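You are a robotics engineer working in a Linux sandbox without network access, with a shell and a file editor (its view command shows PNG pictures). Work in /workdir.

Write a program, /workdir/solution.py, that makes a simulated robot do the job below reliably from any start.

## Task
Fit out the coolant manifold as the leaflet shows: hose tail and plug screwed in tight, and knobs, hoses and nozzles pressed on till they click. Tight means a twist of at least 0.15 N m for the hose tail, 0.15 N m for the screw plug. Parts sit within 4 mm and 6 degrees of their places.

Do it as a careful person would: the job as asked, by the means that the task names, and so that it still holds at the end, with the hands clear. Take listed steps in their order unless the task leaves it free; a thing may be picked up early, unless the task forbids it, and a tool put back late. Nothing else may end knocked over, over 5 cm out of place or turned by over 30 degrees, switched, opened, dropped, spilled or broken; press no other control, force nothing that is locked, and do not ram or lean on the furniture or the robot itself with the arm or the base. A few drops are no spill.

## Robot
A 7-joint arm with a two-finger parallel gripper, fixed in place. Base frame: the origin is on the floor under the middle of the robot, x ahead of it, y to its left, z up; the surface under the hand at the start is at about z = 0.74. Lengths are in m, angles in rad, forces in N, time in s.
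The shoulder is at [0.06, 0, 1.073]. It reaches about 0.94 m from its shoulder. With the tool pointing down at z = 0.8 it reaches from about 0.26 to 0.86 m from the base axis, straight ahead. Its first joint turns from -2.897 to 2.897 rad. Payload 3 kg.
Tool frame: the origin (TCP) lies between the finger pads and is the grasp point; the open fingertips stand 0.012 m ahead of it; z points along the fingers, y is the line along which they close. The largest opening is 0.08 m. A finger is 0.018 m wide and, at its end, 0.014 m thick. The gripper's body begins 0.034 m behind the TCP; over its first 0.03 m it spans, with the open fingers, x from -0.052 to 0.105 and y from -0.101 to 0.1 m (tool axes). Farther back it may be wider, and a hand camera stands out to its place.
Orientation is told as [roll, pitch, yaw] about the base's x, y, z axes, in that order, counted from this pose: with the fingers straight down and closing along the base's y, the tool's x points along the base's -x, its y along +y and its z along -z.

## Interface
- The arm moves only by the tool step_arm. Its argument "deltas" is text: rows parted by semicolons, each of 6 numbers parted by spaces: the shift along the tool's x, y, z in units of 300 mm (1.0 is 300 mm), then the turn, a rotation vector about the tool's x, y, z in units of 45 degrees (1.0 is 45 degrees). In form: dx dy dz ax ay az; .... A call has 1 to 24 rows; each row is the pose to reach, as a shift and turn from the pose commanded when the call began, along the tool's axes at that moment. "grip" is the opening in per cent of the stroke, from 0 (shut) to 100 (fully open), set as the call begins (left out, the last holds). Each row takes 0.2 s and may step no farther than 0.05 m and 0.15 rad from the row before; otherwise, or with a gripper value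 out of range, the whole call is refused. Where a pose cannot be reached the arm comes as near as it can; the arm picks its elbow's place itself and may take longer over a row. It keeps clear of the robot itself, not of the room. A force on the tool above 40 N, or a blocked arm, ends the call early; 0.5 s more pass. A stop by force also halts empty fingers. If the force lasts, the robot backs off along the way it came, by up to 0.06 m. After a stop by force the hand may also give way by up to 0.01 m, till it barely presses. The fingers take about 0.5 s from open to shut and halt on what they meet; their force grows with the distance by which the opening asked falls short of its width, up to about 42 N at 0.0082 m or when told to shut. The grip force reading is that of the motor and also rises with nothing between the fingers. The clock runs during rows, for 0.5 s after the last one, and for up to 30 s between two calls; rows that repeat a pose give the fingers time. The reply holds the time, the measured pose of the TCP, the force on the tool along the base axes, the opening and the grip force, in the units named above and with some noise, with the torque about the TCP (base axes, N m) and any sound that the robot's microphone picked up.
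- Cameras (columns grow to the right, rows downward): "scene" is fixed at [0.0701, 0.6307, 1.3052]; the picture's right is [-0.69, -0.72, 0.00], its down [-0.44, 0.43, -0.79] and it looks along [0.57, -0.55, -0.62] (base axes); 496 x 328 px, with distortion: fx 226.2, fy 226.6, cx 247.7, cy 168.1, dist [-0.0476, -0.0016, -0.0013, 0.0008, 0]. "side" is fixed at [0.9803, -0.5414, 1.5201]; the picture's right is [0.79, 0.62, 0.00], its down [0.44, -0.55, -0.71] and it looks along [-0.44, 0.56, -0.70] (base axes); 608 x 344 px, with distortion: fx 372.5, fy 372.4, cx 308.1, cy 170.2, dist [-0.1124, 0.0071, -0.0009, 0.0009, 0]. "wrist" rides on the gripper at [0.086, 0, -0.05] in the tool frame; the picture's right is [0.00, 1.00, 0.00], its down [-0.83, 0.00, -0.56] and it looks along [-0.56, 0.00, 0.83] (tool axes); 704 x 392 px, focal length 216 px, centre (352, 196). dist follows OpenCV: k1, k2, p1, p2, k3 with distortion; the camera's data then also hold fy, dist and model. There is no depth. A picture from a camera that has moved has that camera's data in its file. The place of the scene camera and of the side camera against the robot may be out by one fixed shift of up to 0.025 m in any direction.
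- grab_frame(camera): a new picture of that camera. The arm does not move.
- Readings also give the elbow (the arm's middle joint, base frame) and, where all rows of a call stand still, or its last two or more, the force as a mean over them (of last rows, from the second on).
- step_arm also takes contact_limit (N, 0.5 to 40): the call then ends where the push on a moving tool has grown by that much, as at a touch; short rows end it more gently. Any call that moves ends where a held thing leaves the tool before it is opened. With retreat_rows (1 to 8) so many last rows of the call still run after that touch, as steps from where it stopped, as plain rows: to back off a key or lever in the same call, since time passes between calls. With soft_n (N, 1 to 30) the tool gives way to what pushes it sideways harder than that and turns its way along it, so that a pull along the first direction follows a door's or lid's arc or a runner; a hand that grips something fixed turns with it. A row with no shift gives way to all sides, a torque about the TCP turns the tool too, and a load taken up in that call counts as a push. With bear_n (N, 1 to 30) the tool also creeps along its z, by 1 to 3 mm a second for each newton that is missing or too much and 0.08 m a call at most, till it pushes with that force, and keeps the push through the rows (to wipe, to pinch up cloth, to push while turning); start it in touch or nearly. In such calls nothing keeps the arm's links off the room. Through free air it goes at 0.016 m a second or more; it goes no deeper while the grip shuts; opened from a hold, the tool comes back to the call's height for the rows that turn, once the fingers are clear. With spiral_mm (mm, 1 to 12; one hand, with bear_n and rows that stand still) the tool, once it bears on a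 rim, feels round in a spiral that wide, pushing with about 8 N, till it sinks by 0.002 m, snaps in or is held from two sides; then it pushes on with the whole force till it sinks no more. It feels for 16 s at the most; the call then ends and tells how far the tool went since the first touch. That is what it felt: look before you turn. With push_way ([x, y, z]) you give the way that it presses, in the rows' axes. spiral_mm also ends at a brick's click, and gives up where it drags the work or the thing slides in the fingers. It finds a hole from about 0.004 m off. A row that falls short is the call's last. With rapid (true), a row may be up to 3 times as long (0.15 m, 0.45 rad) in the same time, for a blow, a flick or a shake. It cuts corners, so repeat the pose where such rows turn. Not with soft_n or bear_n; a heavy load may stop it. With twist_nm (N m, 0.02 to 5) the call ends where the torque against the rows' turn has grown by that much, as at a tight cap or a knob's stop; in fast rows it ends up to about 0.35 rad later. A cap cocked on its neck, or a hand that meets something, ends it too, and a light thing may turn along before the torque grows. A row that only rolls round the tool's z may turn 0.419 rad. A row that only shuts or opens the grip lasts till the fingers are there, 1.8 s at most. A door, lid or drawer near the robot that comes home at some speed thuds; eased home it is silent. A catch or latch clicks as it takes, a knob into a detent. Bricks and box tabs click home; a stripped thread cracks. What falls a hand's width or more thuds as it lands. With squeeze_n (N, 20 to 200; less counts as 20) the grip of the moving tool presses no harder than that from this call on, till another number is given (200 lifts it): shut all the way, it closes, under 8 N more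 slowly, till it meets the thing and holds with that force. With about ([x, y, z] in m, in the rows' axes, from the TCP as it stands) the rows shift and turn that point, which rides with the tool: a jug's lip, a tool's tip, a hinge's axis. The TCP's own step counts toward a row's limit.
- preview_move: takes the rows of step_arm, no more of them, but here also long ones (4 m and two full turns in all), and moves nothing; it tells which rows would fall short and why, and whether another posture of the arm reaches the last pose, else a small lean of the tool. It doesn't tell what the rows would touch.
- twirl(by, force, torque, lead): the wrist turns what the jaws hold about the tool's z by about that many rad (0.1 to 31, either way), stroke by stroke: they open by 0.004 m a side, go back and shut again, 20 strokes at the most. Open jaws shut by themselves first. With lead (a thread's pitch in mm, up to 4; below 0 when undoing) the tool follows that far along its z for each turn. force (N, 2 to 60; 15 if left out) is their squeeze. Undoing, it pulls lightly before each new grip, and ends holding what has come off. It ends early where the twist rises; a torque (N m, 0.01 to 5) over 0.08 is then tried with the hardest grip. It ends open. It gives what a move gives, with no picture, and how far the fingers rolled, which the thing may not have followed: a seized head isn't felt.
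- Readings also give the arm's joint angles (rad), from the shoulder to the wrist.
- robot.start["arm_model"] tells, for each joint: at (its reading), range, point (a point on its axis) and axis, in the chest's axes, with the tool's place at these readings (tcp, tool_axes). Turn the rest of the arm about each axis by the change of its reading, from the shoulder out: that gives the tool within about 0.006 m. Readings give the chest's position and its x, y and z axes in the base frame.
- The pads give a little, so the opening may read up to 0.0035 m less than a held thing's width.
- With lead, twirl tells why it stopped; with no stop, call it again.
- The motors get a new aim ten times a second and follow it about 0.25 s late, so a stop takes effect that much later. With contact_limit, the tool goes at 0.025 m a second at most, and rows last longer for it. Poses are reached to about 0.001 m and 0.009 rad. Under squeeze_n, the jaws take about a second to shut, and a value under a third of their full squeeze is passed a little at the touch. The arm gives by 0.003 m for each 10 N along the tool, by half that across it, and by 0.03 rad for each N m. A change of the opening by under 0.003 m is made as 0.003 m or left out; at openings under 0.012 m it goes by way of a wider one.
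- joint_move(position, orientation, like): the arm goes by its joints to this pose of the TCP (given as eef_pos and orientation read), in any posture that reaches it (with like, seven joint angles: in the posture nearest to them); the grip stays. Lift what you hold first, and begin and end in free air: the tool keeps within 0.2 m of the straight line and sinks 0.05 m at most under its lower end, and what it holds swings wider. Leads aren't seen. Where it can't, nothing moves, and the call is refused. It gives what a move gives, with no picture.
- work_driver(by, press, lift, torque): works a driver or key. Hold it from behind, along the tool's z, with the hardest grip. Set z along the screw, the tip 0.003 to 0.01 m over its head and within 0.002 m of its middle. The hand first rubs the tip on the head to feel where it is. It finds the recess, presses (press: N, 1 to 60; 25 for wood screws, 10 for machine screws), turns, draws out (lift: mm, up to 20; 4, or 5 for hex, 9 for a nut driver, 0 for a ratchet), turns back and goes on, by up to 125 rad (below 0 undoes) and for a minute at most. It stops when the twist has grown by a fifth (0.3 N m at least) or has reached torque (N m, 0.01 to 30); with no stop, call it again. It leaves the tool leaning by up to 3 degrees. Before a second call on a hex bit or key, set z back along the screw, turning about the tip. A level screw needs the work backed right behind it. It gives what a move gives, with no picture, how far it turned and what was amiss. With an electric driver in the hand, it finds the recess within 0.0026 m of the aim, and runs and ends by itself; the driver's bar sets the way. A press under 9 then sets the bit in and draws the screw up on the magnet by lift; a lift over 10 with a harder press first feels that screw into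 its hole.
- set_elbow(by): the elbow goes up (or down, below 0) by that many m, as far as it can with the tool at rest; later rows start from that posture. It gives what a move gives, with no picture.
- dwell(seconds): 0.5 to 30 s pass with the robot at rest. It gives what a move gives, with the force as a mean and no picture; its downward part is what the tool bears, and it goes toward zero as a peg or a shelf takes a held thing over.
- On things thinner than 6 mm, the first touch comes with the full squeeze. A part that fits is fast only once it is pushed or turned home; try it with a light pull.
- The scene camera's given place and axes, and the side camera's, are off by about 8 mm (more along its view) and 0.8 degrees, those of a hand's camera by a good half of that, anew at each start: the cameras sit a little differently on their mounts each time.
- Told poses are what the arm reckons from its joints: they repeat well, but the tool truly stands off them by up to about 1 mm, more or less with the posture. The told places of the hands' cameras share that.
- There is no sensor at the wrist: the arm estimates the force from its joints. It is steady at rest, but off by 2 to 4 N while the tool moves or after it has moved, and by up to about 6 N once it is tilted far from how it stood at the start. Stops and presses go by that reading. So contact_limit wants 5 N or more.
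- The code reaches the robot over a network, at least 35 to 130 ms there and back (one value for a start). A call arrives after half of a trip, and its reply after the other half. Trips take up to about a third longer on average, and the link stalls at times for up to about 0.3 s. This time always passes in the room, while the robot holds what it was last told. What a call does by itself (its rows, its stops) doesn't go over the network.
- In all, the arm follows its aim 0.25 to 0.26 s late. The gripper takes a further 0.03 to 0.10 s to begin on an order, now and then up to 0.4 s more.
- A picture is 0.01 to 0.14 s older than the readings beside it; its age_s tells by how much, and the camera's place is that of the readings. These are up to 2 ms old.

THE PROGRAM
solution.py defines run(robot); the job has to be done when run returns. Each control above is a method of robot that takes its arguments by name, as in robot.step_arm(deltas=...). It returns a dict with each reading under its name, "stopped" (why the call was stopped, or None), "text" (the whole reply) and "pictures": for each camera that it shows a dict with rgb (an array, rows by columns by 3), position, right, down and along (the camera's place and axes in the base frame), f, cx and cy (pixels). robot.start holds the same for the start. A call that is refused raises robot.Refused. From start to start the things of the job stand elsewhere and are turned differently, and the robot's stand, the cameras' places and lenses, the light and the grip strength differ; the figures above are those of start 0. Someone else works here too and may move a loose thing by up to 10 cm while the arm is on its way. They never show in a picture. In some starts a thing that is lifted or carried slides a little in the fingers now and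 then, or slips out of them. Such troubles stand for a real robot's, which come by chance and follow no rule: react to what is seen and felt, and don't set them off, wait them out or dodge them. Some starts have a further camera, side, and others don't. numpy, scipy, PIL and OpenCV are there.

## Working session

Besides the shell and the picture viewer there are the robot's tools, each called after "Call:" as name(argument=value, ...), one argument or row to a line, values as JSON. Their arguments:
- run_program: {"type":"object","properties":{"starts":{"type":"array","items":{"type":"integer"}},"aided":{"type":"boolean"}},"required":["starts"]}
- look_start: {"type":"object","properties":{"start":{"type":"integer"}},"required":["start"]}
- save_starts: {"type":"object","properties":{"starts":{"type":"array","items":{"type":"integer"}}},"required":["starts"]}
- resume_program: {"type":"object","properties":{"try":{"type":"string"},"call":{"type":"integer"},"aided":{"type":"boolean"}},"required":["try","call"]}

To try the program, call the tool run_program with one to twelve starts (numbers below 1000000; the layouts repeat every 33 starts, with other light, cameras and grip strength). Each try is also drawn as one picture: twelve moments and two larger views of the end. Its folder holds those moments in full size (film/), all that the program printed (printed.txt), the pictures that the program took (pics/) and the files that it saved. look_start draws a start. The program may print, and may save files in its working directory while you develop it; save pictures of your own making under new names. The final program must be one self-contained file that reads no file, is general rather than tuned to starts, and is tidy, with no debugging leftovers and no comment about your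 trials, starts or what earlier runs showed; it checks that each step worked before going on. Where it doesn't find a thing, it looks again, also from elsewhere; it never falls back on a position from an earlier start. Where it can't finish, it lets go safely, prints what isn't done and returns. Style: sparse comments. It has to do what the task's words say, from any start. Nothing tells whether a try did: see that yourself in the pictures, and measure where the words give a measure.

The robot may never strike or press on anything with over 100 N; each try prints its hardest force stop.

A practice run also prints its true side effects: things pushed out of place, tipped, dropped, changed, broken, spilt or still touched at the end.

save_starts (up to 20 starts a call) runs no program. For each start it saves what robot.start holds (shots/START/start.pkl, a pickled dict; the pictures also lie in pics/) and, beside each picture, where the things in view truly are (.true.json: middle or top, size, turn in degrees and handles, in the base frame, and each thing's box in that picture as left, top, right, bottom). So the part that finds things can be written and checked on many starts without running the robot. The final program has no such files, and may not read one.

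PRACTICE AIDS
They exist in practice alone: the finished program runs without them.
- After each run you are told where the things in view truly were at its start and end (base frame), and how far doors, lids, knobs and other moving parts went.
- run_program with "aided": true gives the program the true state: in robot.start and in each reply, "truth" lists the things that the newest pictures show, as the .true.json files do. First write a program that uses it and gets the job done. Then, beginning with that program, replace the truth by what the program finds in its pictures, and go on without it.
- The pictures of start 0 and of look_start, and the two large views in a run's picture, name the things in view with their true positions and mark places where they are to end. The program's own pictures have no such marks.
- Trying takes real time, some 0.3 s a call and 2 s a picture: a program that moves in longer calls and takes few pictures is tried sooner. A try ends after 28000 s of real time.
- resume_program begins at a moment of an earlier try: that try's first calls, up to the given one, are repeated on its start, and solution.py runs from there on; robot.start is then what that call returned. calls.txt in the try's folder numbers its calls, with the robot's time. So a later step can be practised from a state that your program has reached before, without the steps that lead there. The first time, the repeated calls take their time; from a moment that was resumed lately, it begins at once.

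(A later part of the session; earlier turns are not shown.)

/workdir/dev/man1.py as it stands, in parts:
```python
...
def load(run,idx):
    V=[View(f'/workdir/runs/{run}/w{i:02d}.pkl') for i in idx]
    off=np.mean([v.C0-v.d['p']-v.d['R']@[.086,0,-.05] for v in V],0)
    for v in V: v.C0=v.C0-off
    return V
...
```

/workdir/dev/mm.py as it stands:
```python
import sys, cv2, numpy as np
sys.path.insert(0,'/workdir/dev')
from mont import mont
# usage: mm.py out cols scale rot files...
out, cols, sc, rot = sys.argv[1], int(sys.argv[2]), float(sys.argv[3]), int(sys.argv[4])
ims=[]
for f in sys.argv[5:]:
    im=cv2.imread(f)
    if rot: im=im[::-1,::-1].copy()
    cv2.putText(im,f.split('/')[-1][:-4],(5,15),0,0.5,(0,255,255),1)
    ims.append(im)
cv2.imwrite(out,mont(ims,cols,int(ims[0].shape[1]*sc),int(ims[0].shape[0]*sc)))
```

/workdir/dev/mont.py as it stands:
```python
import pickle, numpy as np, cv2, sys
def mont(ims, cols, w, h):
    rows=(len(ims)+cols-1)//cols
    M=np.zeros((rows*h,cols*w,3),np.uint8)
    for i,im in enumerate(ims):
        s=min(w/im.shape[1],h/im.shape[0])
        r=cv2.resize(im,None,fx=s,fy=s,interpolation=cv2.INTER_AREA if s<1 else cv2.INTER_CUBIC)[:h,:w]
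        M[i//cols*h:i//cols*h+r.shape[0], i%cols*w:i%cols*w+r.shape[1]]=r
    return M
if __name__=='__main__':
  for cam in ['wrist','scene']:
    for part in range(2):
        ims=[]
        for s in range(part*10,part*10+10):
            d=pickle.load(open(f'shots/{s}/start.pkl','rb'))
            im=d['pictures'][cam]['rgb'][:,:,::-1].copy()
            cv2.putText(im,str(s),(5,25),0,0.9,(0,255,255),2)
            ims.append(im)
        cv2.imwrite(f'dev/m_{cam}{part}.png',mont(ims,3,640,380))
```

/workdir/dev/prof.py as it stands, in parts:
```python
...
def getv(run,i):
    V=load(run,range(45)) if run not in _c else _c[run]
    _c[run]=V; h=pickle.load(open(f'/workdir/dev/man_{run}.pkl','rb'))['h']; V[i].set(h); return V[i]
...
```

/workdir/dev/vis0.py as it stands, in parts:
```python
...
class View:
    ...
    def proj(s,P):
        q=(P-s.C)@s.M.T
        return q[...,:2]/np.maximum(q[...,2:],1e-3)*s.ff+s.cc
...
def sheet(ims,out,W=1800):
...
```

View /workdir/dev/b.png

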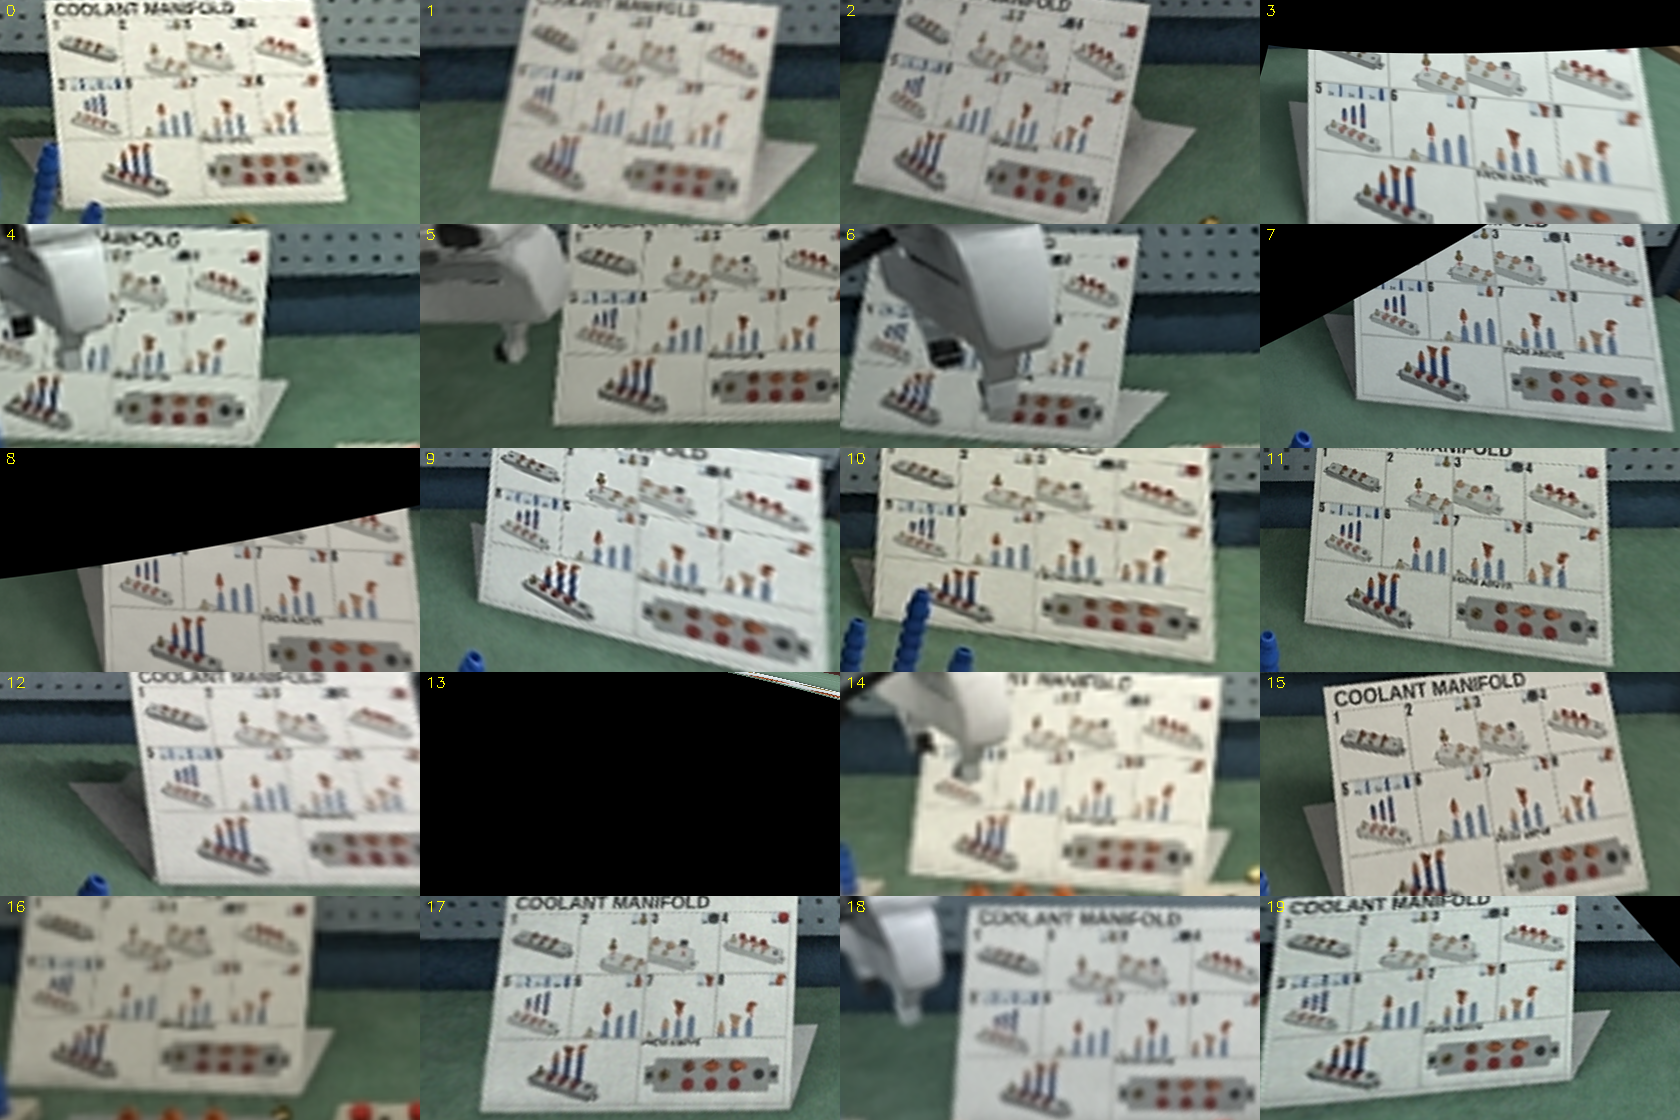

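View /workdir/dev/a.png

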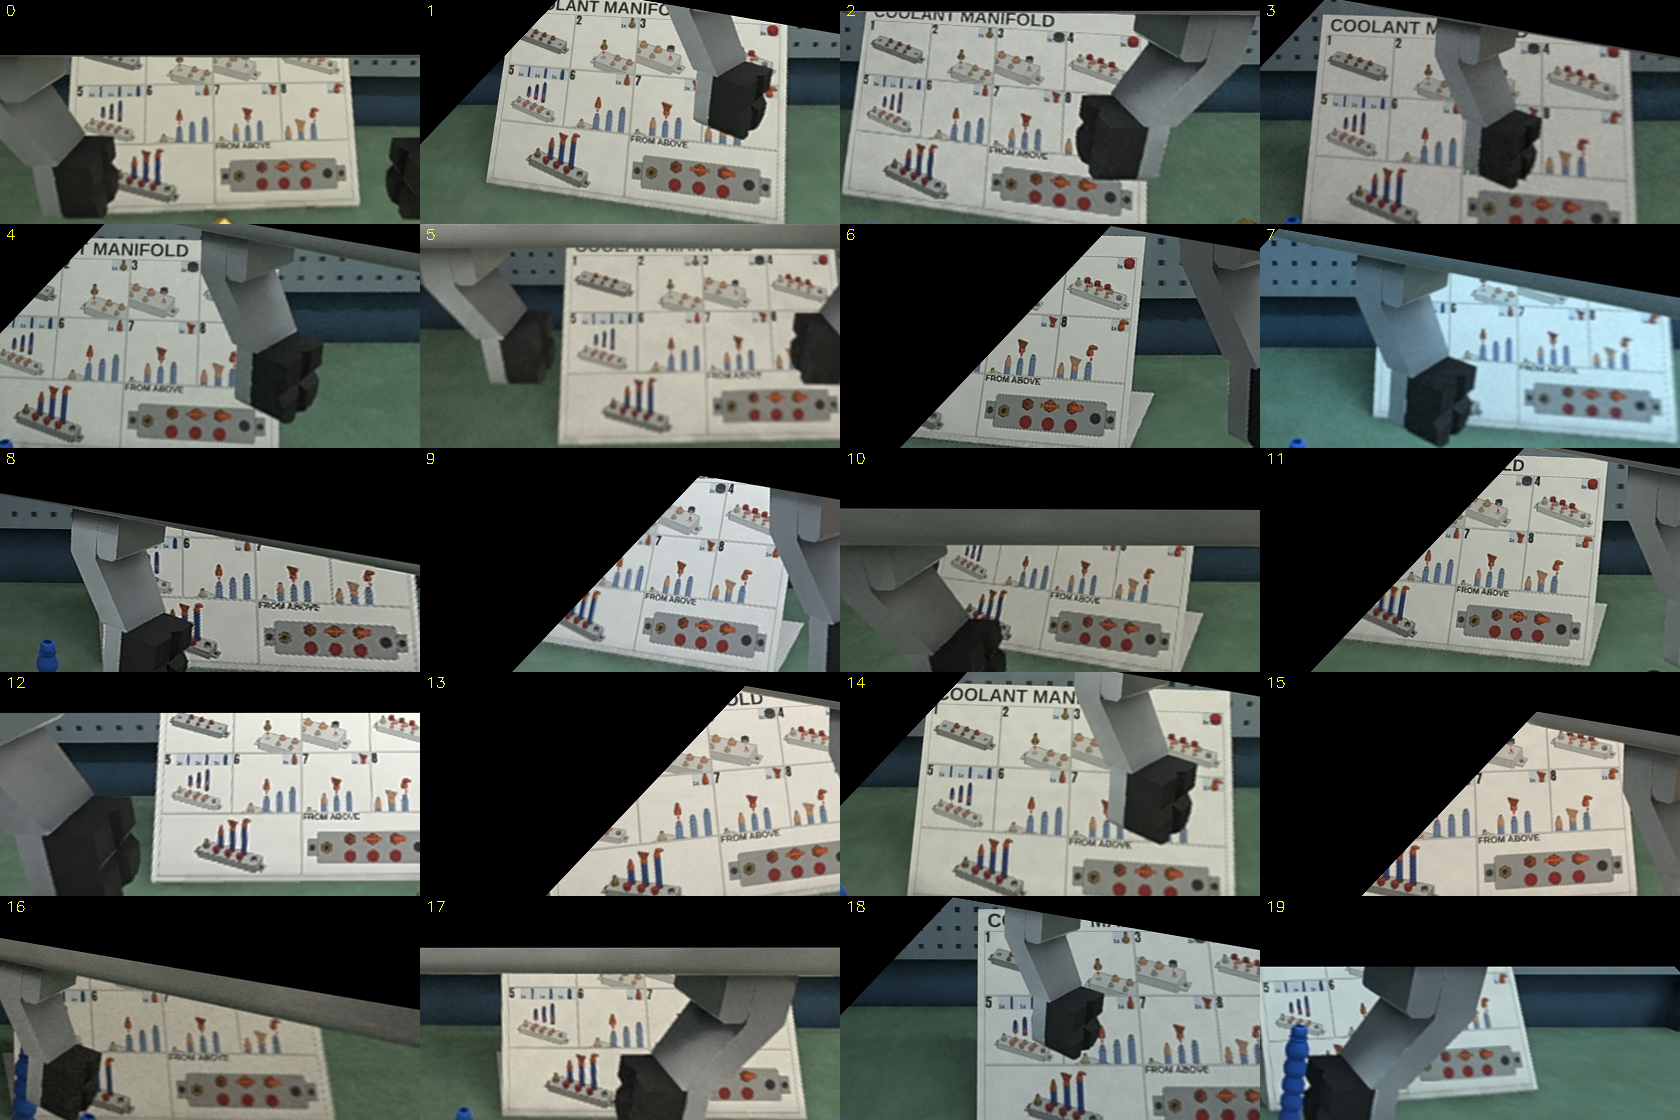

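```bash
cd /workdir; python3 - <<'E'
import json,pickle,numpy as np
from scipy.spatial.transform import Rotation as Rot
np.set_printoptions(suppress=True,precision=4,linewidth=200)
L=json.load(open('runs/007_start0/comp.json'))
for l in L: print(l)
am=pickle.load(open('shots/0/start.pkl','rb'))['arm_model']; print(am)
def fk(q):
    R=np.eye(3);t=np.zeros(3);P=[];A=[]
    for i in range(7):
        a=R@am['axis'][i]; a/=np.linalg.norm(a); p=R@am['point'][i]+t; P.append(p);A.append(a)
        Q=Rot.from_rotvec(a*(q[i]-am['at'][i])).as_matrix(); R=Q@R; t=Q@(t-p)+p
    x=R@am['tcp']+t
    return x+[0,0,1.073],R@np.array(am['tool_axes']).T,np.array([np.r_[np.cross(a,x-p),a] for a,p in zip(A,P)]).T
x,R,J=fk(L[0]['q']); print(x,R)
for K in ([600,600,600,600,250,150,50],[4500,4500,3500,3500,2000,2000,2000],[2000,2000,2000,2000,500,500,500]):
    C=J@np.diag(1/np.array(K))@J.T; print(C*1000)
E
grep -n "step_arm\|twirl" runs/006_start0/calls.txt | head -5 | cut -c1-200; cat runs/006_start0/printed.txt | cut -c1-260 | tail -40
```

```text
{'cmd': [0.0, 0.0, 0.0, 0.0, 0.0, 0.0], 'p': [0.6581, -0.1116, 0.7861], 'o': [-0.002, -0.003, 0.002], 'F': [-1.04, -1.8, 0.26], 'T': [0.2, -0.07, -0.02], 'q': [-0.162, 0.627, -0.023, 1.977, 0.024, 0.534, -0.202]}
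{'cmd': [0.0, 0.0, 0.004, 0.0, 0.0, 0.0], 'p': [0.6581, -0.1116, 0.7861], 'o': [0.0, -0.003, 0.002], 'F': [-4.85, -1.04, 8.65], 'T': [0.22, -0.04, -0.02], 'q': [-0.162, 0.628, -0.021, 1.976, 0.024, 0.534, -0.202]}
{'cmd': [0.0, 0.0, 0.0, 0.0, 0.0, 0.0], 'p': [0.6581, -0.1116, 0.7861], 'o': [0.0, -0.003, 0.002], 'F': [-1.11, -1.4, 0.43], 'T': [0.18, -0.1, -0.02], 'q': [-0.162, 0.627, -0.021, 1.977, 0.024, 0.534, -0.202]}
{'cmd': [0.0015, 0.0, 0.0, 0.0, 0.0, 0.0], 'p': [0.6581, -0.1116, 0.7861], 'o': [0.0, -0.005, 0.002], 'F': [3.09, -1.54, 0.18], 'T': [0.22, -0.08, -0.04], 'q': [-0.162, 0.627, -0.021, 1.979, 0.026, 0.532, -0.202]}
{'cmd': [-0.0015, 0.0, 0.0, 0.0, 0.0, 0.0], 'p': [0.6581, -0.1116, 0.7861], 'o': [0.0, -0.002, 0.0], 'F': [-5.1, -1.25, 1.54], 'T': [0.2, -0.12, -0.06], 'q': [-0.162, 0.628, -0.023, 1.976, 0.024, 0.538, -0.201]}
{'cmd': [0.0, 0.0, 0.0, 0.0, 0.0, 0.0], 'p': [0.6581, -0.1116, 0.7861], 'o': [0.0, -0.003, 0.0], 'F': [-1.25, -1.52, 0.21], 'T': [0.21, -0.08, -0.06], 'q': [-0.162, 0.627, -0.023, 1.977, 0.024, 0.536, -0.202]}
{'cmd': [0.0, 0.002, 0.0, 0.0, 0.0, 0.0], 'p': [0.6581, -0.1116, 0.7861], 'o': [-0.002, -0.003, 0.0], 'F': [-0.37, -6.76, 0.18], 'T': [0.35, -0.04, -0.02], 'q': [-0.161, 0.627, -0.023, 1.977, 0.024, 0.534, -0.199]}
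{'cmd': [0.0, -0.002, 0.0, 0.0, 0.0, 0.0], 'p': [0.6581, -0.1116, 0.7861], 'o': [0.0, -0.003, 0.0], 'F': [-1.5, 1.61, 0.43], 'T': [0.2, -0.09, -0.09], 'q': [-0.162, 0.627, -0.021, 1.976, 0.026, 0.536, -0.202]}
{'cmd': [0.0, 0.0, 0.0, 0.0, 0.0, 0.0], 'p': [0.6581, -0.1116, 0.7861], 'o': [0.0, -0.003, 0.0], 'F': [-1.1, -0.9, 0.19], 'T': [0.16, -0.06, -0.06], 'q': [-0.162, 0.627, -0.021, 1.977, 0.024, 0.536, -0.202]}
{'cmd': [0.0, 0.0, 0.007, 0.0, 0.0, 0.0], 'p': [0.6581, -0.1116, 0.7861], 'o': [0.0, -0.005, 0.0], 'F': [-7.77, -0.03, 14.9], 'T': [0.23, 0.01, -0.07], 'q': [-0.162, 0.628, -0.021, 1.976, 0.026, 0.534, -0.202]}
{'cmd': [0.002, 0.0, 0.007, 0.0, 0.0, 0.0], 'p': [0.6581, -0.1116, 0.7861], 'o': [0.0, -0.003, 0.0], 'F': [-1.94, -1.48, 12.72], 'T': [0.21, -0.13, -0.07], 'q': [-0.162, 0.628, -0.023, 1.976, 0.024, 0.534, -0.201]}
{'cmd': [0.0, 0.0, -0.003, 0.0, 0.0, 0.0], 'p': [0.6582, -0.1116, 0.7861], 'o': [0.0, 0.005, -0.002], 'F': [1.87, -1.88, -6.16], 'T': [0.19, -0.18, -0.1], 'q': [-0.161, 0.628, -0.023, 1.972, 0.024, 0.546, -0.199]}
{'cmd': [0.0, 0.0, 0.0, 0.0, 0.0, 0.0], 'p': [0.6582, -0.1116, 0.7861], 'o': [0.0, 0.005, -0.002], 'F': [-1.29, -1.38, 0.18], 'T': [0.18, -0.12, -0.1], 'q': [-0.161, 0.628, -0.023, 1.97, 0.024, 0.546, -0.199]}
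{'at': [-0.06981, -0.3077, -0.02915, 2.53701, -0.01134, 0.91001, -0.09215], 'range': [[-2.86234, 2.86234], [-1.72788, 1.72788], [-2.86234, 2.86234], [0.10472, 3.03687], [-2.86234, 2.86234], [-0.57596, 3.12414], [-3.64774, 2.07694]], 'point': [[0.06, 0.0, 0.0], [0.06, 0.0, 0.0], [-0.0355, 0.0067, 0.3012], [0.0428, -0.0012, 0.3261], [0.3954, -0.0342, 0.1564], [0.3954, -0.0342, 0.1564], [0.4832, -0.0422, 0.0495]], 'axis': [[0.0, 0.0, 1.0], [0.0698, 0.9976, 0.0], [-0.3021, 0.0211, 0.953], [0.0975, 0.9952, 0.0088], [0.7876, -0.0717, -0.612], [0.0906, 0.9959, -0.0001], [0.0021, -0.0003, -1.0]], 'slides': [False, False, False, False, False, False, False], 'tcp': [0.4835, -0.0423, -0.0505], 'tool_axes': [[-1.0, -0.0015, -0.0021], [-0.0015, 1.0, -0.0003], [0.0021, -0.0003, -1.0]]}
[ 0.658  -0.1125  0.7863] [[-1.     -0.0008  0.0035]
 [-0.0008  1.     -0.0019]
 [-0.0035 -0.0019 -1.    ]]
[[ 0.847   0.0952  0.6945 -0.3661 -2.6084  0.3408]
 [ 0.0952  1.331  -0.1305  0.7785  0.3686  1.7742]
 [ 0.6945 -0.1305  0.8811 -0.397  -2.1636 -0.0025]
 [-0.3661  0.7785 -0.397   1.9299  1.5669 -1.0177]
 [-2.6084  0.3686 -2.1636  1.5669  9.6938  0.236 ]
 [ 0.3408  1.7742 -0.0025 -1.0177  0.236  25.7097]]
[[ 0.1129  0.0182  0.0966 -0.0344 -0.3017  0.0519]
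 [ 0.0182  0.2041 -0.0182  0.125   0.0349  0.2706]
 [ 0.0966 -0.0182  0.1225 -0.0504 -0.2768 -0.0005]
 [-0.0344  0.125  -0.0504  0.2567  0.1422 -0.0841]
 [-0.3017  0.0349 -0.2768  0.1422  0.9808  0.0191]
 [ 0.0519  0.2706 -0.0005 -0.0841  0.0191  1.2784]]
[[ 0.2541  0.0287  0.2083 -0.1075 -0.783   0.0979]
 [ 0.0287  0.4    -0.0391  0.2452  0.1082  0.512 ]
 [ 0.2083 -0.0391  0.2643 -0.1191 -0.6491 -0.0007]
 [-0.1075  0.2452 -0.1191  0.7803  0.4286 -0.6361]
 [-0.783   0.1082 -0.6491  0.4286  2.9167  0.1342]
 [ 0.0979  0.512  -0.0007 -0.6361  0.1342  4.303 ]]
1:1 2.2 s step_arm
2:2 3.6 s step_arm
3:3 5.2 s step_arm
4:4 6.3 s step_arm
5:5 8.5 s step_arm
grip 170.7 [0.6548, -0.2495, 0.78] [-0.002, 0.0, 0.005] F [-0.7, -1.0, -0.6] T [0.02, -0.07, 0.04] gap 0.0283 42.0 {'mean force': [-0.9, -0.91, -0.35]} ['mean force: [-0.9, -0.91, -0.35]']
lift 172.1 [0.6546, -0.2492, 0.8493] [-0.002, 0.0, 0.005] F [-1.7, -0.1, -0.1] T [-0.04, -0.15, 0.07] gap 0.0283 42.2  
over 176.3 [0.6373, -0.0552, 0.8096] [0.002, -0.002, -0.004] F [-1.4, -1.2, 0.4] T [0.13, -0.14, 0.13] gap 0.0283 42.1 {'mean force': [-1.26, -1.13, 0.51]} ['mean force: [-1.26, -1.13, 0.51]']
bear 179.4 [0.6373, -0.0549, 0.8031] [0.002, 0.0, 0.005] F [-2.8, -1.3, 5.8] T [0.14, -0.15, 0.16] gap 0.0283 41.7 {'mean force': [-2.6, -1.48, 4.72]} ['mean force: [-2.6, -1.48, 4.72]']
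   truth [([0.637, -0.055, 0.797], -91.0, 1), ([0.681, -0.331, 0.773], -89.0, 0), ([0.631, -0.365, 0.773], -90.0, 0)]
bear 182.4 [0.6381, -0.0545, 0.7982] [0.002, -0.007, 0.007] F [-6.3, 0.9, 16.2] T [0.14, -0.2, 0.08] gap 0.0283 41.8 {'mean force': [-4.94, 0.06, 12.9]} ['mean force: [-4.94, 0.06, 12.9]']
bear 185.4 [0.638, -0.0545, 0.7979] [0.002, -0.012, 0.007] F [-12.2, 1.4, 29.4] T [0.16, -0.26, 0.08] gap 0.0283 41.9 {'mean force': [-12.12, 1.42, 29.1]} ['mean force: [-12.12, 1.42, 29.1]']
   truth [([0.638, -0.055, 0.792], -92.0, 5), ([0.681, -0.331, 0.773], -89.0, 0), ([0.631, -0.365, 0.773], -90.0, 0)]
open 187.8 [0.638, -0.0545, 0.7975] [0.002, -0.012, 0.007] F [-0.8, -1.4, 0.6] T [0.12, -0.23, 0.1] gap 0.0442 0.1 {'mean force': [-0.72, -1.38, 0.77]} ['mean force: [-0.72, -1.38, 0.77]']
SHORT [ 0.638  -0.0545  0.8575] [ 0.6377 -0.0544  0.8451] time_s: 188.8
eef_pos: [0.6377, -0.0544, 0.8451]
orientation: [-0.002, 0.014, -0.004]
ft_force: [-0.4, -0.6, -1.0]
ft_torque: [0.08, -0.12, -0.05]
finger_gap: 0.0442
grip_force: 0.0
joint angles: [-0.103, 0.442, 0.009, 2.098, -0.012, 0.614, -0.08]
elbow: [0.2688, -0.0211, 1.3229]
joints allow a turn
   truth [([0.637, -0.055, 0.79], -93.0, 0), ([0.681, -0.331, 0.773], -89.0, 0), ([0.631, -0.365, 0.773], -90.0, 0)]
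SHORT [0.706  0.2353 1.    ] [0.7051 0.2363 1.0021] time_s: 193.9
eef_pos: [0.7051, 0.2363, 1.0021]
orientation: [-0.003, -0.007, 1.576]
ft_force: [-1.0, -1.2, -0.5]
ft_torque: [0.13, -0.1, -0.03]
finger_gap: 0.0442
grip_force: 0.1
joint angles: [0.099, 0.501, 0.305, 1.571, -0.159, 1.089, -1.133]
elbow: [0.2769, 0.047, 1.312]
joints allow a turn abou
grip 199.4 [0.7054, 0.2353, 0.8141] [-0.003, 0.0, 1.567] F [-1.1, -1.5, 1.5] T [0.25, -0.11, 0.05] gap 0.0225 42.1 {'mean force': [-1.21, -1.47, 1.13]} ['mean force: [-1.21, -1.47, 1.13]']
lift 200.6 [0.7066, 0.2348, 0.863] [0.007, 0.0, 1.567] F [-1.0, -1.3, -0.6] T [0.14, -0.11, 0.06] gap 0.0225 42.3  
over 205.8 [0.6782, 0.056, 0.8451] [0.002, 0.003, 1.565] F [-2.1, -1.5, 0.4] T [0.13, -0.28, 0.11] gap 0.0225 42.2 {'mean force': [-2.08, -1.45, 0.26]} ['mean force: [-2.08, -1.45, 0.26]']
bear 208.8 [0.679, 0.0554, 0.8313] [0.002, 0.003, 1.565] F [-3.1, -1.1, 5.9] T [-0.03, 0.06, 0.09] gap 0.0225 41.6 {'mean force': [-2.28, -1.09, 3.23]} ['mean force: [-2.28, -1.09, 3.23]']
   truth [([0.678, 0.055, 0.817], -90.0, 0)]
bear 211.9 [0.6791, 0.0555, 0.8312] [0.002, 0.005, 1.565] F [-5.7, -2.6, 15.4] T [-0.06, 0.17, 0.09] gap 0.0225 42.5 {'mean force': [-5.25, -2.56, 14.36]} ['mean force: [-5.25, -2.56, 14.36]']
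bear 213.2 [0.6784, 0.0552, 0.8297] [0.0, 0.003, 1.565] F [-7.7, -3.3, 3.6] T [0.19, -0.32, 0.06] gap 0.0225 41.7 {'mean force': [-9.56, -3.1, 25.02], 'heard': 'snap', 'stops so far': '1, the hardest at 40 N', 'stopped in row 4': 'the force on the tool passed 
   truth [([0.678, 0.055, 0.816], -90.0, 0)]
open 215.1 [0.6783, 0.0552, 0.8297] [0.0, 0.003, 1.565] F [-0.6, -0.1, -0.5] T [0.0, -0.01, 0.06] gap 0.0445 0.1 {'mean force': [-0.67, -0.22, -0.29], 'stops so far': '1, the hardest at 40 N'} ['mean force: [-0.67, -0.22, -0.29]', 'stops so far: 1, the hardest
   truth [([0.678, 0.055, 0.816], -90.0, 0)]
```

```bash
cd /workdir; grep -n -i "preview" runs/*/solution.py | head; grep -i -m6 "short\|posture" runs/003_start0/printed.txt runs/004_start0/printed.txt runs/002_start1/printed.txt | cut -c1-420; sed -n '/^def run/,$p' runs/006_start0/solution.py; head -c 3500 runs/006_start0/printed.txt
```

```text
runs/003_start0/printed.txt:[{'name': 'hose tail', 'centre': [0.774, -0.011, 0.751], 'size': [0.029, 0.025, 0.046], 'yaw': -126.0, 'tilt': 102, 'foot_top_z': [0.734, 0.768]}, {'name': 'screw plug', 'centre': [0.559, -0.414, 0.749], 'size': [0.026, 0.026, 0.018], 'yaw': 88.0, 'tilt': 0, 'foot_top_z': [0.74, 0.758]}, {'name': 'tap knob', 'centre': [0.655, -0.25, 0.773], 'size': [0.03, 0.03, 0.018], 'yaw': -91.0, 'tilt'
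def run(robot):
    a = Arm(robot)
    M = np.array([.65864, .00049, .7721]); R = rpy(0,0,0)
    def pick(p, R, g, up=.06, **kw):
        a.go(np.add(p,[0,0,up]), R, grip=g); a.go(np.add(p,[0,0,.005]), R, step=.02); a.go(p, R, hold=2)
        say('grip', still(a, 5, grip=0, **kw))
        say('lift', a.go(np.add(p,[0,0,up]), R, step=.02))
    def over(p, R):
        a.go(np.add(p,[0,0,.04]), R); a.go(p, R, step=.02, hold=1); return say('over', a.go(p, R, hold=2))
    # plug
    a.go([.55,-.3,.9],R)
    pick([.55984,-.41417,.7605], R, 60, .09)
    h = M + [0,-.112,0]
    over(h+[0,0,.0205+.003], R); a.shot('plug_over')
    say('bear', still(a, 12, bear_n=6)); tr(a,'screw plug')
    say('spiral', still(a, 4, bear_n=10, spiral_mm=3)); tr(a,'screw plug')
    for i in range(3):
        o=say('twirl', a.take(robot.twirl(by=12, force=20, torque=0.25, lead=1.5))); tr(a,'screw plug')
    a.shot('plug_done')
    a.go(a.mp+[0,0,.06], a.mR, grip=70); a.go(a.mp,R)
    # knob
    a.go([.655,-.25,.86],R)
    pick([.6553,-.2497,.764+.016], R, 60, .07)
    s = M + [-.021,-.055,0]
    over(s+[0,0,.018+.016+.003], R); a.shot('knob_over')
    say('bear', still(a, 12, bear_n=6)); tr(a,'tap knob')
    say('bear', still(a, 12, bear_n=15)); 
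    say('bear', still(a, 12, bear_n=30)); tr(a,'tap knob')
    say('open', still(a, 3, grip=55))
    a.go(a.mp+[0,0,.06]); tr(a,'tap knob')
    # short hose
    a.go([.6,0,1.0],R); R2=rpy(0,0,np.pi/2); a.go([.706,.2353,1.0],R2)
    pick([.7061,.2353,.764+.072-.022], R2, 60, .05); a.shot('hose_held')
    b = M + [.020,.055,0]
    a.go([.68,.1,.9],R2)
    over(b+[0,0,.020+.050+.003], R2); a.shot('hose_over')
    say('bear', still(a, 12, bear_n=6)); tr(a,'short hose')
    say('bear', still(a, 12, bear_n=15)); 
    say('bear', still(a, 12, bear_n=30)); tr(a,'short hose')
    say('open', still(a, 3, grip=55))
    a.go(a.mp+[0,0,.06]); tr(a,'short hose')
grip 8.5 [0.5601, -0.4136, 0.7601] [0.0, 0.0, 0.004] F [-0.5, -1.2, -0.9] T [0.18, -0.03, 0.07] gap 0.0245 42.7 {'mean force': [-0.55, -1.2, -0.87]} ['mean force: [-0.55, -1.2, -0.87]']
lift 10.1 [0.5596, -0.4135, 0.8505] [-0.007, 0.004, -0.005] F [-0.3, -0.5, -0.2] T [0.01, -0.06, 0.08] gap 0.0245 42.3  
over 14.8 [0.6587, -0.1111, 0.7961] [0.002, -0.002, -0.002] F [0.2, -0.6, 0.3] T [0.12, -0.02, 0.05] gap 0.0245 42.2 {'mean force': [0.25, -0.7, 0.3]} ['mean force: [0.25, -0.7, 0.3]']
bear 17.9 [0.6583, -0.1116, 0.7907] [0.003, -0.002, -0.004] F [-1.8, -0.4, 5.1] T [0.2, 0.01, 0.06] gap 0.0248 41.5 {'mean force': [-1.51, -0.43, 4.36]} ['mean force: [-1.51, -0.43, 4.36]']
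   truth [([0.658, -0.112, 0.78], 86.0, 0)]
spiral 23.6 [0.6583, -0.1115, 0.7907] [0.0, -0.005, 0.0] F [0.5, -0.8, 0.1] T [0.18, 0.01, 0.01] gap 0.0248 42.1 {'mean force': [-0.97, -0.75, 7.7], 'the tool went since the first touch': [0.0, 0.0001, 0.0], 'stopped in row 4': 'it sank and bears again, or is held from two sides; the commanded pose is now the measured one'} ['mean force: [-0.97, -0.75, 7.7]', 'the tool went since the first touch: [0.0, 0.0001, 0.0]', 'stopped in row 4: it sank and bears again, or is held from two sides; the commanded pose is now the measured one']
   truth [([0.658, -0.112, 0.78], 86.0, 0)]
twirl 74.3 [0.6584, -0.1119, 0.788] [-0.012, -0.012, 0.566] F [-0.5, -1.5, 0.9] T [0.08, -0.11, 0.06] gap 0.039 0.1 {'mean force': [-0.55, -1.36, 0.87], 'fingers rolled': 12.008, 'strokes': 6} ['mean force: [-0.55, -1.36, 0.87]', 'fingers rolled: 12.008', 'strokes: 6']
   truth [([0.658, -0.112, 0.778], 119.0, 0)]
twirl 115.9 [0.6582, -0.1117, 0.7855] [0.014, 0.002, -2.02] F [-0.4, -0.1, -0.4] T [0.11, -0.08, 0.11] gap 0.039 0.1 {'mean force': [-0.26, -0.16, -0.39], 'fingers rolled': 12.008, 'strokes': 5} ['mean force: [-0.26, -0.16, -0.39]', 'fingers rolled: 12.008', 'strokes: 5']
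   truth [([0.658, -0.112, 0.775], 150.0, 0)]
twirl 160.7 [0.6586, -0.1116, 0.7863] [-0.014, -0.005, 0.962] F [-0.5, -1.7, 0.2] T [0.2, -0.14, 0.01] gap 0.08 0.1 {'mean force': [-0.66, -1.64, 0.15], 'fingers rolled': 1.012, 'strokes': 3} ['mean force: [-0.66, -1.64, 0.15]', 'fingers rolled: 1.012', 'strokes: 3', 'stopped: the twist at the wrist rose to the torque asked for']
   truth [([0.658, -0.112, 0.775], 94.0, 0)]
grip 170.7 [0.6548, -0.2495, 0.78] [-0.002, 0.0, 0.005] F [-0.7, -1.0, -0.6] T [0.02, -0.07, 0.04] gap 0.0283 42.0 {'mean force': [-0.9, -0.91, -0.35]} ['mean force: [-0.9, -0.91, -0.35]']
lift 172.1 [0.6546, -0.2492, 0.8493] [-0.002, 0.0, 0.005] F [-1.7, -0.1, -0.1] T [-0.04, -0.15, 0.07] gap 0.0283 42.2  
over 176.3 [0.6373, -0.0552, 0.8096] [0.002, -0.002, -0.004] F [-1.4, -1.2, 0.4] T [0.13, -0.14, 0.13] gap 0.0283 42.1 {'mean force': [-1.26, -1.13, 0.51]} ['mean force: [-1.26, -1.13, 0.51]']
bear 179.4 [0.6373, -0.0549, 0.8031] [0.002, 0.0, 0.005] F [-2.8, -1.3, 5.8] T [0.14, -0.15, 0.16] gap 0.0283 41.7 {'mean force': [-2.6, -1.48, 4.72]} ['mean force: [-2.6, -1.48, 4.72]']
   truth [([0.637, -0.055, 0.797], -91.0, 1), ([0.681, -0.331, 0.773], -89.0, 0), ([0.631, -0.365, 0.773], -90.0, 0)]
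bear 182.4 [0.6381, -0.0545, 0.7982] [0.002, -0.007, 0.007] F [-6.3, 0.9, 16.2] T [0.14, -0.2, 0.08] gap 0.0283 41.8 {'mean force': [-4.94, 0.06, 12.9]} ['mean force: [-4.94, 0.06, 12.9]']
bear 185.4 [0.638, -0.0545, 0.7979] [0.002, -0.012, 0.007] F [-12.2, 1.4, 29.4] T [0.16, -0.26, 0.08] gap 0.0283 41.9 {'mean force': [-12.12, 1.42, 29.1]} ['mean force: [-12.12, 1.42, 2grep: runs/002_start1/printed.txt: No such file or directory
```

```bash
cd /workdir; python3 dev/mm.py dev/a.png 3 0.9 1 runs/005_start0/f100.png runs/005_start0/f037.png runs/005_start0/f000.png runs/005_start0/w01.png runs/005_start0/w20.png runs/005_start0/w33.png
```

```text
(no output)
```

View /workdir/dev/a.png

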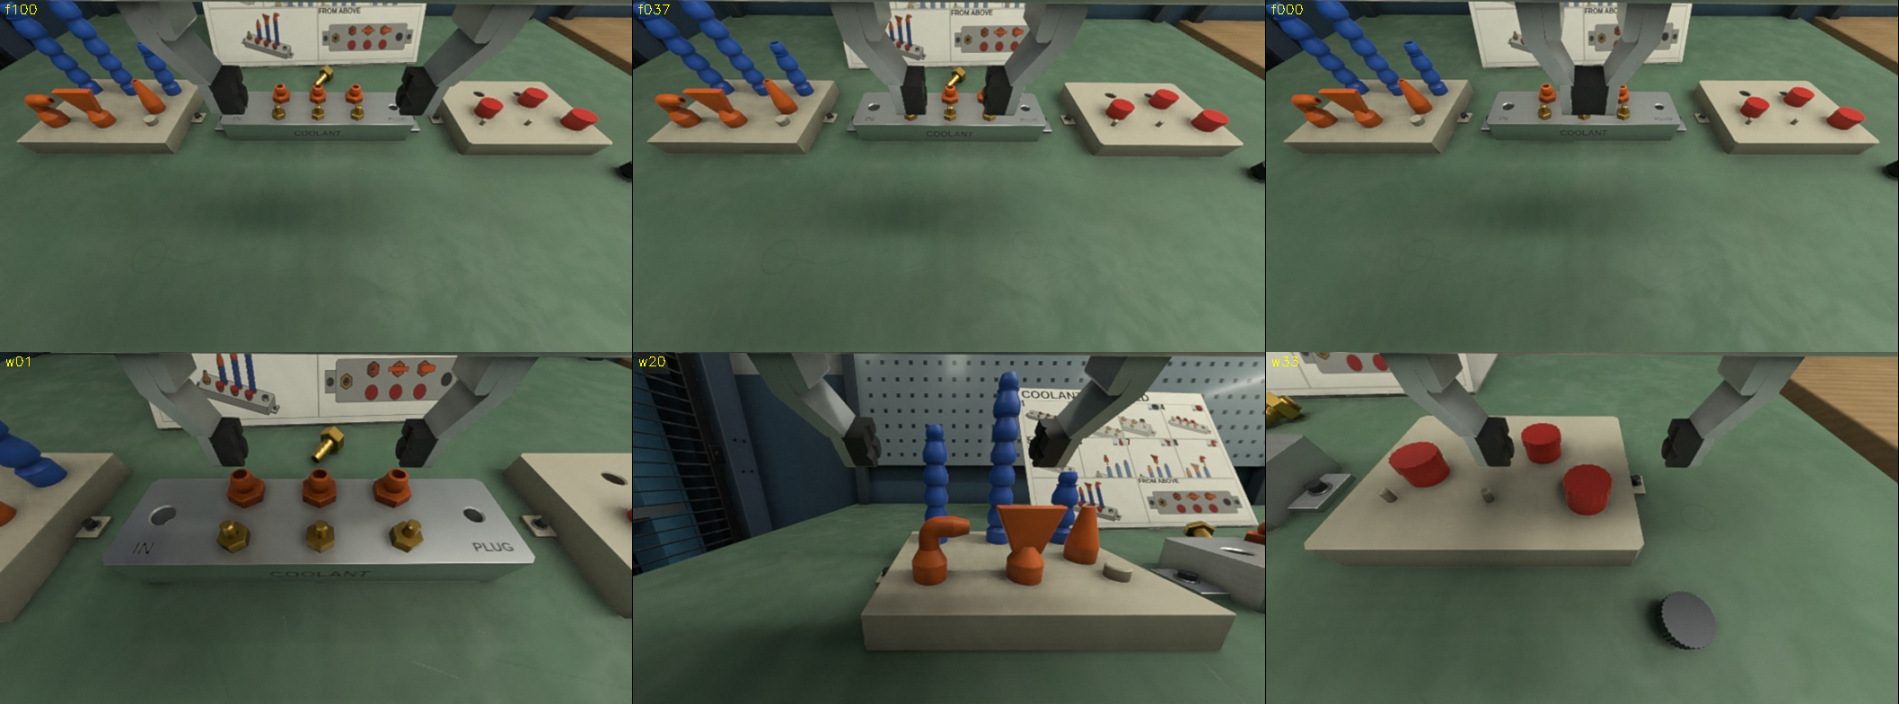

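```bash
cd /workdir; python3 - <<'E'
import cv2,numpy as np
ims=[]
for f in ['runs/005_start0/w20.png','runs/005_start0/w33.png','runs/006_start0/plug_over.png','runs/006_start0/knob_over.png','runs/006_start0/hose_held.png','runs/006_start0/hose_over.png']:
    im=cv2.imread(f)[::-1,::-1][20:200,220:500].astype(np.float32)
    im=(255*(im/255)**.6).astype(np.uint8)
    ims.append(cv2.resize(im,None,fx=2.2,fy=2.2,interpolation=cv2.INTER_CUBIC))
cv2.imwrite('dev/a.png',np.vstack([np.hstack(ims[:3]),np.hstack(ims[3:])]))
E
```

```text
(no output)
```

View /workdir/dev/a.png

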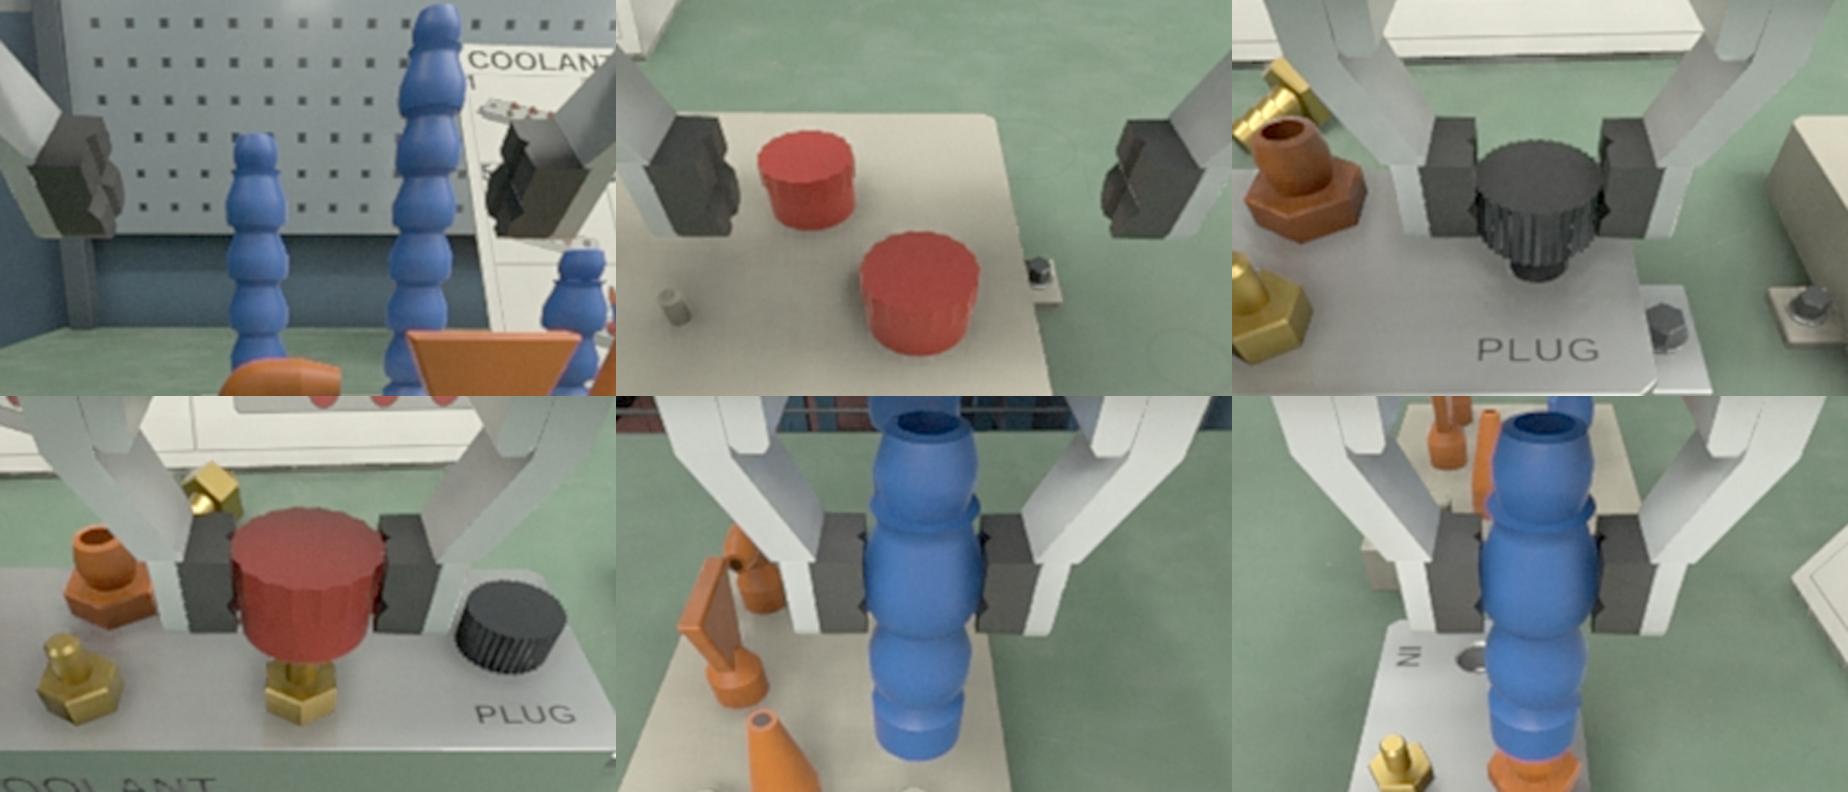

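```bash
cd /workdir; python3 - <<'E'
import pickle, json, numpy as np, cv2
np.set_printoptions(suppress=True,precision=2,linewidth=220)
for s in range(20):
    d=pickle.load(open(f'shots/{s}/start.pkl','rb')); p=d['pictures']['wrist']; im=p['rgb'].astype(np.float32)
    T=json.load(open(f'shots/{s}/pics/000_wrist.true.json'))['things']
    f=im[:230].reshape(-1,3); g=f[(f[:,1]>f[:,0]*1.1)&(f[:,1]>60)]; tab=np.median(g,0)
    out=[]
    M=np.array([p['right'],p['down'],p['along']])
    for nm in ('tap knob','long hose','flat nozzle','hose tail','screw plug'):
        t=[t for t in T if t['name']==nm and 'box' in t]
        if not t: out.append('-'); continue
        l,tp,r,b=t[0]['box']; c=im[max(tp,0):b,max(l,0):r].reshape(-1,3)
        if len(c)<10: out.append('-'); continue
        c=c/tab*[80,112,84]
        key={'tap knob':c[:,0]-c[:,1],'long hose':c[:,2]-c[:,1],'flat nozzle':c[:,0]-c[:,1],'hose tail':c[:,0]-c[:,2],'screw plug':-c[:,1]}[nm]
        k=np.argsort(-key)[:max(5,len(c)//6)]; out.append(str(np.median(c[k],0).astype(int)))
    noise=np.median(abs(im[:100,200:500]-cv2.GaussianBlur(im,(0,0),1.5)[:100,200:500]))
    print(s,tab,(tab/tab[1]),'noise %.1f'%noise,*out, np.round(np.array(p['position'])-d['eef_pos'],4),p['f'],p['rgb'].shape)
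print([t for t in json.load(open('shots/18/pics/000_wrist.true.json'))['things'] if t['name']=='leaflet'])
E
```

```text
0 [ 81. 100.  79.] [0.81 1.   0.79] noise 0.6 [185  57  44] [ 31  68 121] [161  90  39] [234 235 119] [ 8 15  9] [-0.09 -0.    0.05] 216.0 (392, 704, 3)
1 [ 88. 110.  91.] [0.8  1.   0.83] noise 0.5 [180  59  47] [ 30  68 121] [98 61 35] [189 182  89] [10 19 13] [-0.09 -0.    0.05] 216.0 (392, 704, 3)
2 [ 82. 105.  89.] [0.78 1.   0.85] noise 1.1 [166  54  43] [ 30  68 121] [173  97  39] [168 157  75] [ 6 13  9] [-0.09  0.    0.05] 216.0 (392, 704, 3)
3 [69. 88. 75.] [0.78 1.   0.85] noise 1.5 [182  59  45] [ 31  71 126] [177  94  36] - [23 33 29] [-0.09  0.    0.05] 216.0 (392, 704, 3)
4 [ 80. 105.  88.] [0.76 1.   0.84] noise 1.0 [177  55  42] [ 30  66 117] [158  87  34] [163 150  66] [31 33 26] [-0.09  0.    0.05] 216.0 (392, 704, 3)
5 [ 83. 102.  83.] [0.81 1.   0.81] noise 1.0 [174  53  40] [ 29  65 116] [176  96  38] [97 86 38] [18 24 19] [-0.09  0.    0.05] 216.0 (392, 704, 3)
6 [ 81. 107.  89.] [0.76 1.   0.83] noise 0.6 [164  47  35] - - [147 132  58] [1 8 5] [-0.09 -0.    0.05] 216.0 (392, 704, 3)
7 [ 75. 117. 112.] [0.64 1.   0.96] noise 1.2 [186  66  53] [ 34  75 129] [183 100  42] [139 133  65] [ 9 23 20] [-0.09  0.    0.05] 216.0 (392, 704, 3)
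8 [69. 90. 75.] [0.77 1.   0.83] noise 0.6 [183  60  48] [ 31  69 126] [182  97  39] [132 116  52] [0 7 3] [-0.08 -0.    0.05] 216.0 (392, 704, 3)
9 [ 93. 122. 108.] [0.76 1.   0.89] noise 0.7 [163  48  38] - - [104  93  37] [ 6 11  9] [-0.09 -0.    0.05] 216.0 (392, 704, 3)
10 [78. 97. 78.] [0.8 1.  0.8] noise 0.8 [180  54  40] [ 27  64 116] [151  83  34] [149 139  59] [ 6 10  7] [-0.09 -0.    0.05] 216.0 (392, 704, 3)
11 [ 82. 105.  86.] [0.78 1.   0.82] noise 0.7 [177  53  42] - - [174 160  74] [ 4 10  5] [-0.08  0.    0.05] 216.0 (392, 704, 3)
12 [103. 129. 110.] [0.8  1.   0.85] noise 0.7 [167  55  43] [ 30  64 112] [144  80  35] [171 175 104] [ 4 11  7] [-0.09 -0.    0.05] 216.0 (392, 704, 3)
13 [ 99. 122. 101.] [0.81 1.   0.83] noise 1.1 [165  52  39] - - [96 96 42] [10 14 10] [-0.09  0.    0.05] 216.0 (392, 704, 3)
14 [ 87. 110.  89.] [0.79 1.   0.81] noise 0.8 [176  52  40] [ 31  67 120] [163  88  33] [160 158  89] [ 5 14  6] [-0.09 -0.    0.05] 216.0 (392, 704, 3)
15 [ 98. 118.  96.] [0.83 1.   0.81] noise 0.9 [164  50  38] - - - [ 8 16 11] [-0.09 -0.    0.05] 216.0 (392, 704, 3)
16 [70. 85. 66.] [0.82 1.   0.78] noise 1.5 [167  64  50] [ 28  60 106] [179  97  39] [108  93  37] - [-0.09  0.    0.05] 216.0 (392, 704, 3)
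17 [ 97. 118.  95.] [0.82 1.   0.81] noise 1.0 [154  53  42] [ 30  67 120] [163  91  37] [97 90 42] [ 6 11  7] [-0.09 -0.    0.05] 216.0 (392, 704, 3)
18 [68. 91. 79.] [0.75 1.   0.87] noise 0.8 [175  56  44] [ 29  68 124] [184  98  34] - [ 9 18 14] [-0.08  0.    0.05] 216.0 (392, 704, 3)
19 [ 79. 111.  98.] [0.71 1.   0.88] noise 0.5 [168  60  49] [ 29  63 111] [168  90  37] [141 130  70] [ 8 18 14] [-0.09  0.    0.05] 216.0 (392, 704, 3)
[{'name': 'leaflet', 'centre': [0.72, 0.563, 0.873], 'size': [0.42, 0.193, 0.265], 'yaw': -45.0, 'tilt': 0, 'foot_top_z': [0.74, 1.005], 'box': [329, 185, 644, 392]}]
```

```bash
cd /workdir; cat > /tmp/o.py <<'E'
import sys; sys.path.insert(0,'/workdir/dev')
from prof import *
r='005_start0'; x=pickle.load(open(f'dev/man_{r}.pkl','rb')); print({k:np.round(np.array(v)*1000,2).tolist() for k,v in x.items()})
print({k:np.round(np.array(v)*1000,2).tolist() for k,v in pickle.load(open('dev/man_005_start5.pkl','rb')).items()})
M=np.array(x['pose'][:3]); ims=[]
for i,z,v0 in ((33,.764,-.3),(32,.764,-.3),(18,.764,.3),(23,.764,.3)):
    v=getv(r,i); sc=3.2
    uu=np.arange(100*sc,-100*sc,-1)/sc; vv=np.arange(140*sc,-140*sc,-1)/sc
    P=np.stack(np.broadcast_arrays(M[0]+uu[:,None]/1000,M[1]+v0+vv[None]/1000,z+0*uu[:,None]),-1)
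    im=cv2.remap(np.clip(v.img*1.3,0,255),v.proj(P).astype(np.float32),None,cv2.INTER_CUBIC).clip(0,255).astype(np.uint8)[:,:,::-1].copy()
    for a in range(-80,100,20):
        im[int((100-a)*sc),::4]=255; cv2.putText(im,str(a),(0,int((100-a)*sc)),0,.4,(0,255,255))
    for a in range(-120,140,20):
        im[::4,int((140-a)*sc)]=255; cv2.putText(im,str(int(a+v0*1000)),(int((140-a)*sc),12),0,.4,(0,255,255))
    ims.append(im)
sheet(ims,'dev/a.png',1900)
E
python3 /tmp/o.py
```

```text
{'h': [3.72, -0.09, -2.45, 4.98, 3.32, 5.58, 0.0, 0.0, 0.0], 'pose': [658.19, 0.49, 772.09, 1.93], 'grid': [20.55, 55.19], 'ball': [14.31, 7.61, 8.45, 13.33, 19.95], 'stem': [9.83, 7.76, 3.98, 18.23, 1.18], 'grow': [0.0], 'hole': [0.53, 112.29, 8.16, 0.48, -112.57, 6.46, -0.95], 'top': [38.05, 135.45, 4.28, 0.45, -0.06]}
{'h': [2.9, -1.16, -11.6, 7.43, 2.94, 3.29, 0.0, 0.0, 0.0], 'pose': [657.21, 0.08, 771.42, 0.65], 'grid': [20.52, 55.12], 'ball': [14.23, 7.57, 8.33, 13.46, 19.8], 'stem': [9.78, 7.71, 3.91, 18.18, 1.18], 'grow': [0.0], 'hole': [-0.28, 111.4, 7.99, -0.32, -111.47, 6.54, 0.17], 'top': [38.13, 135.25, 4.38, 0.33, 0.12]}
```

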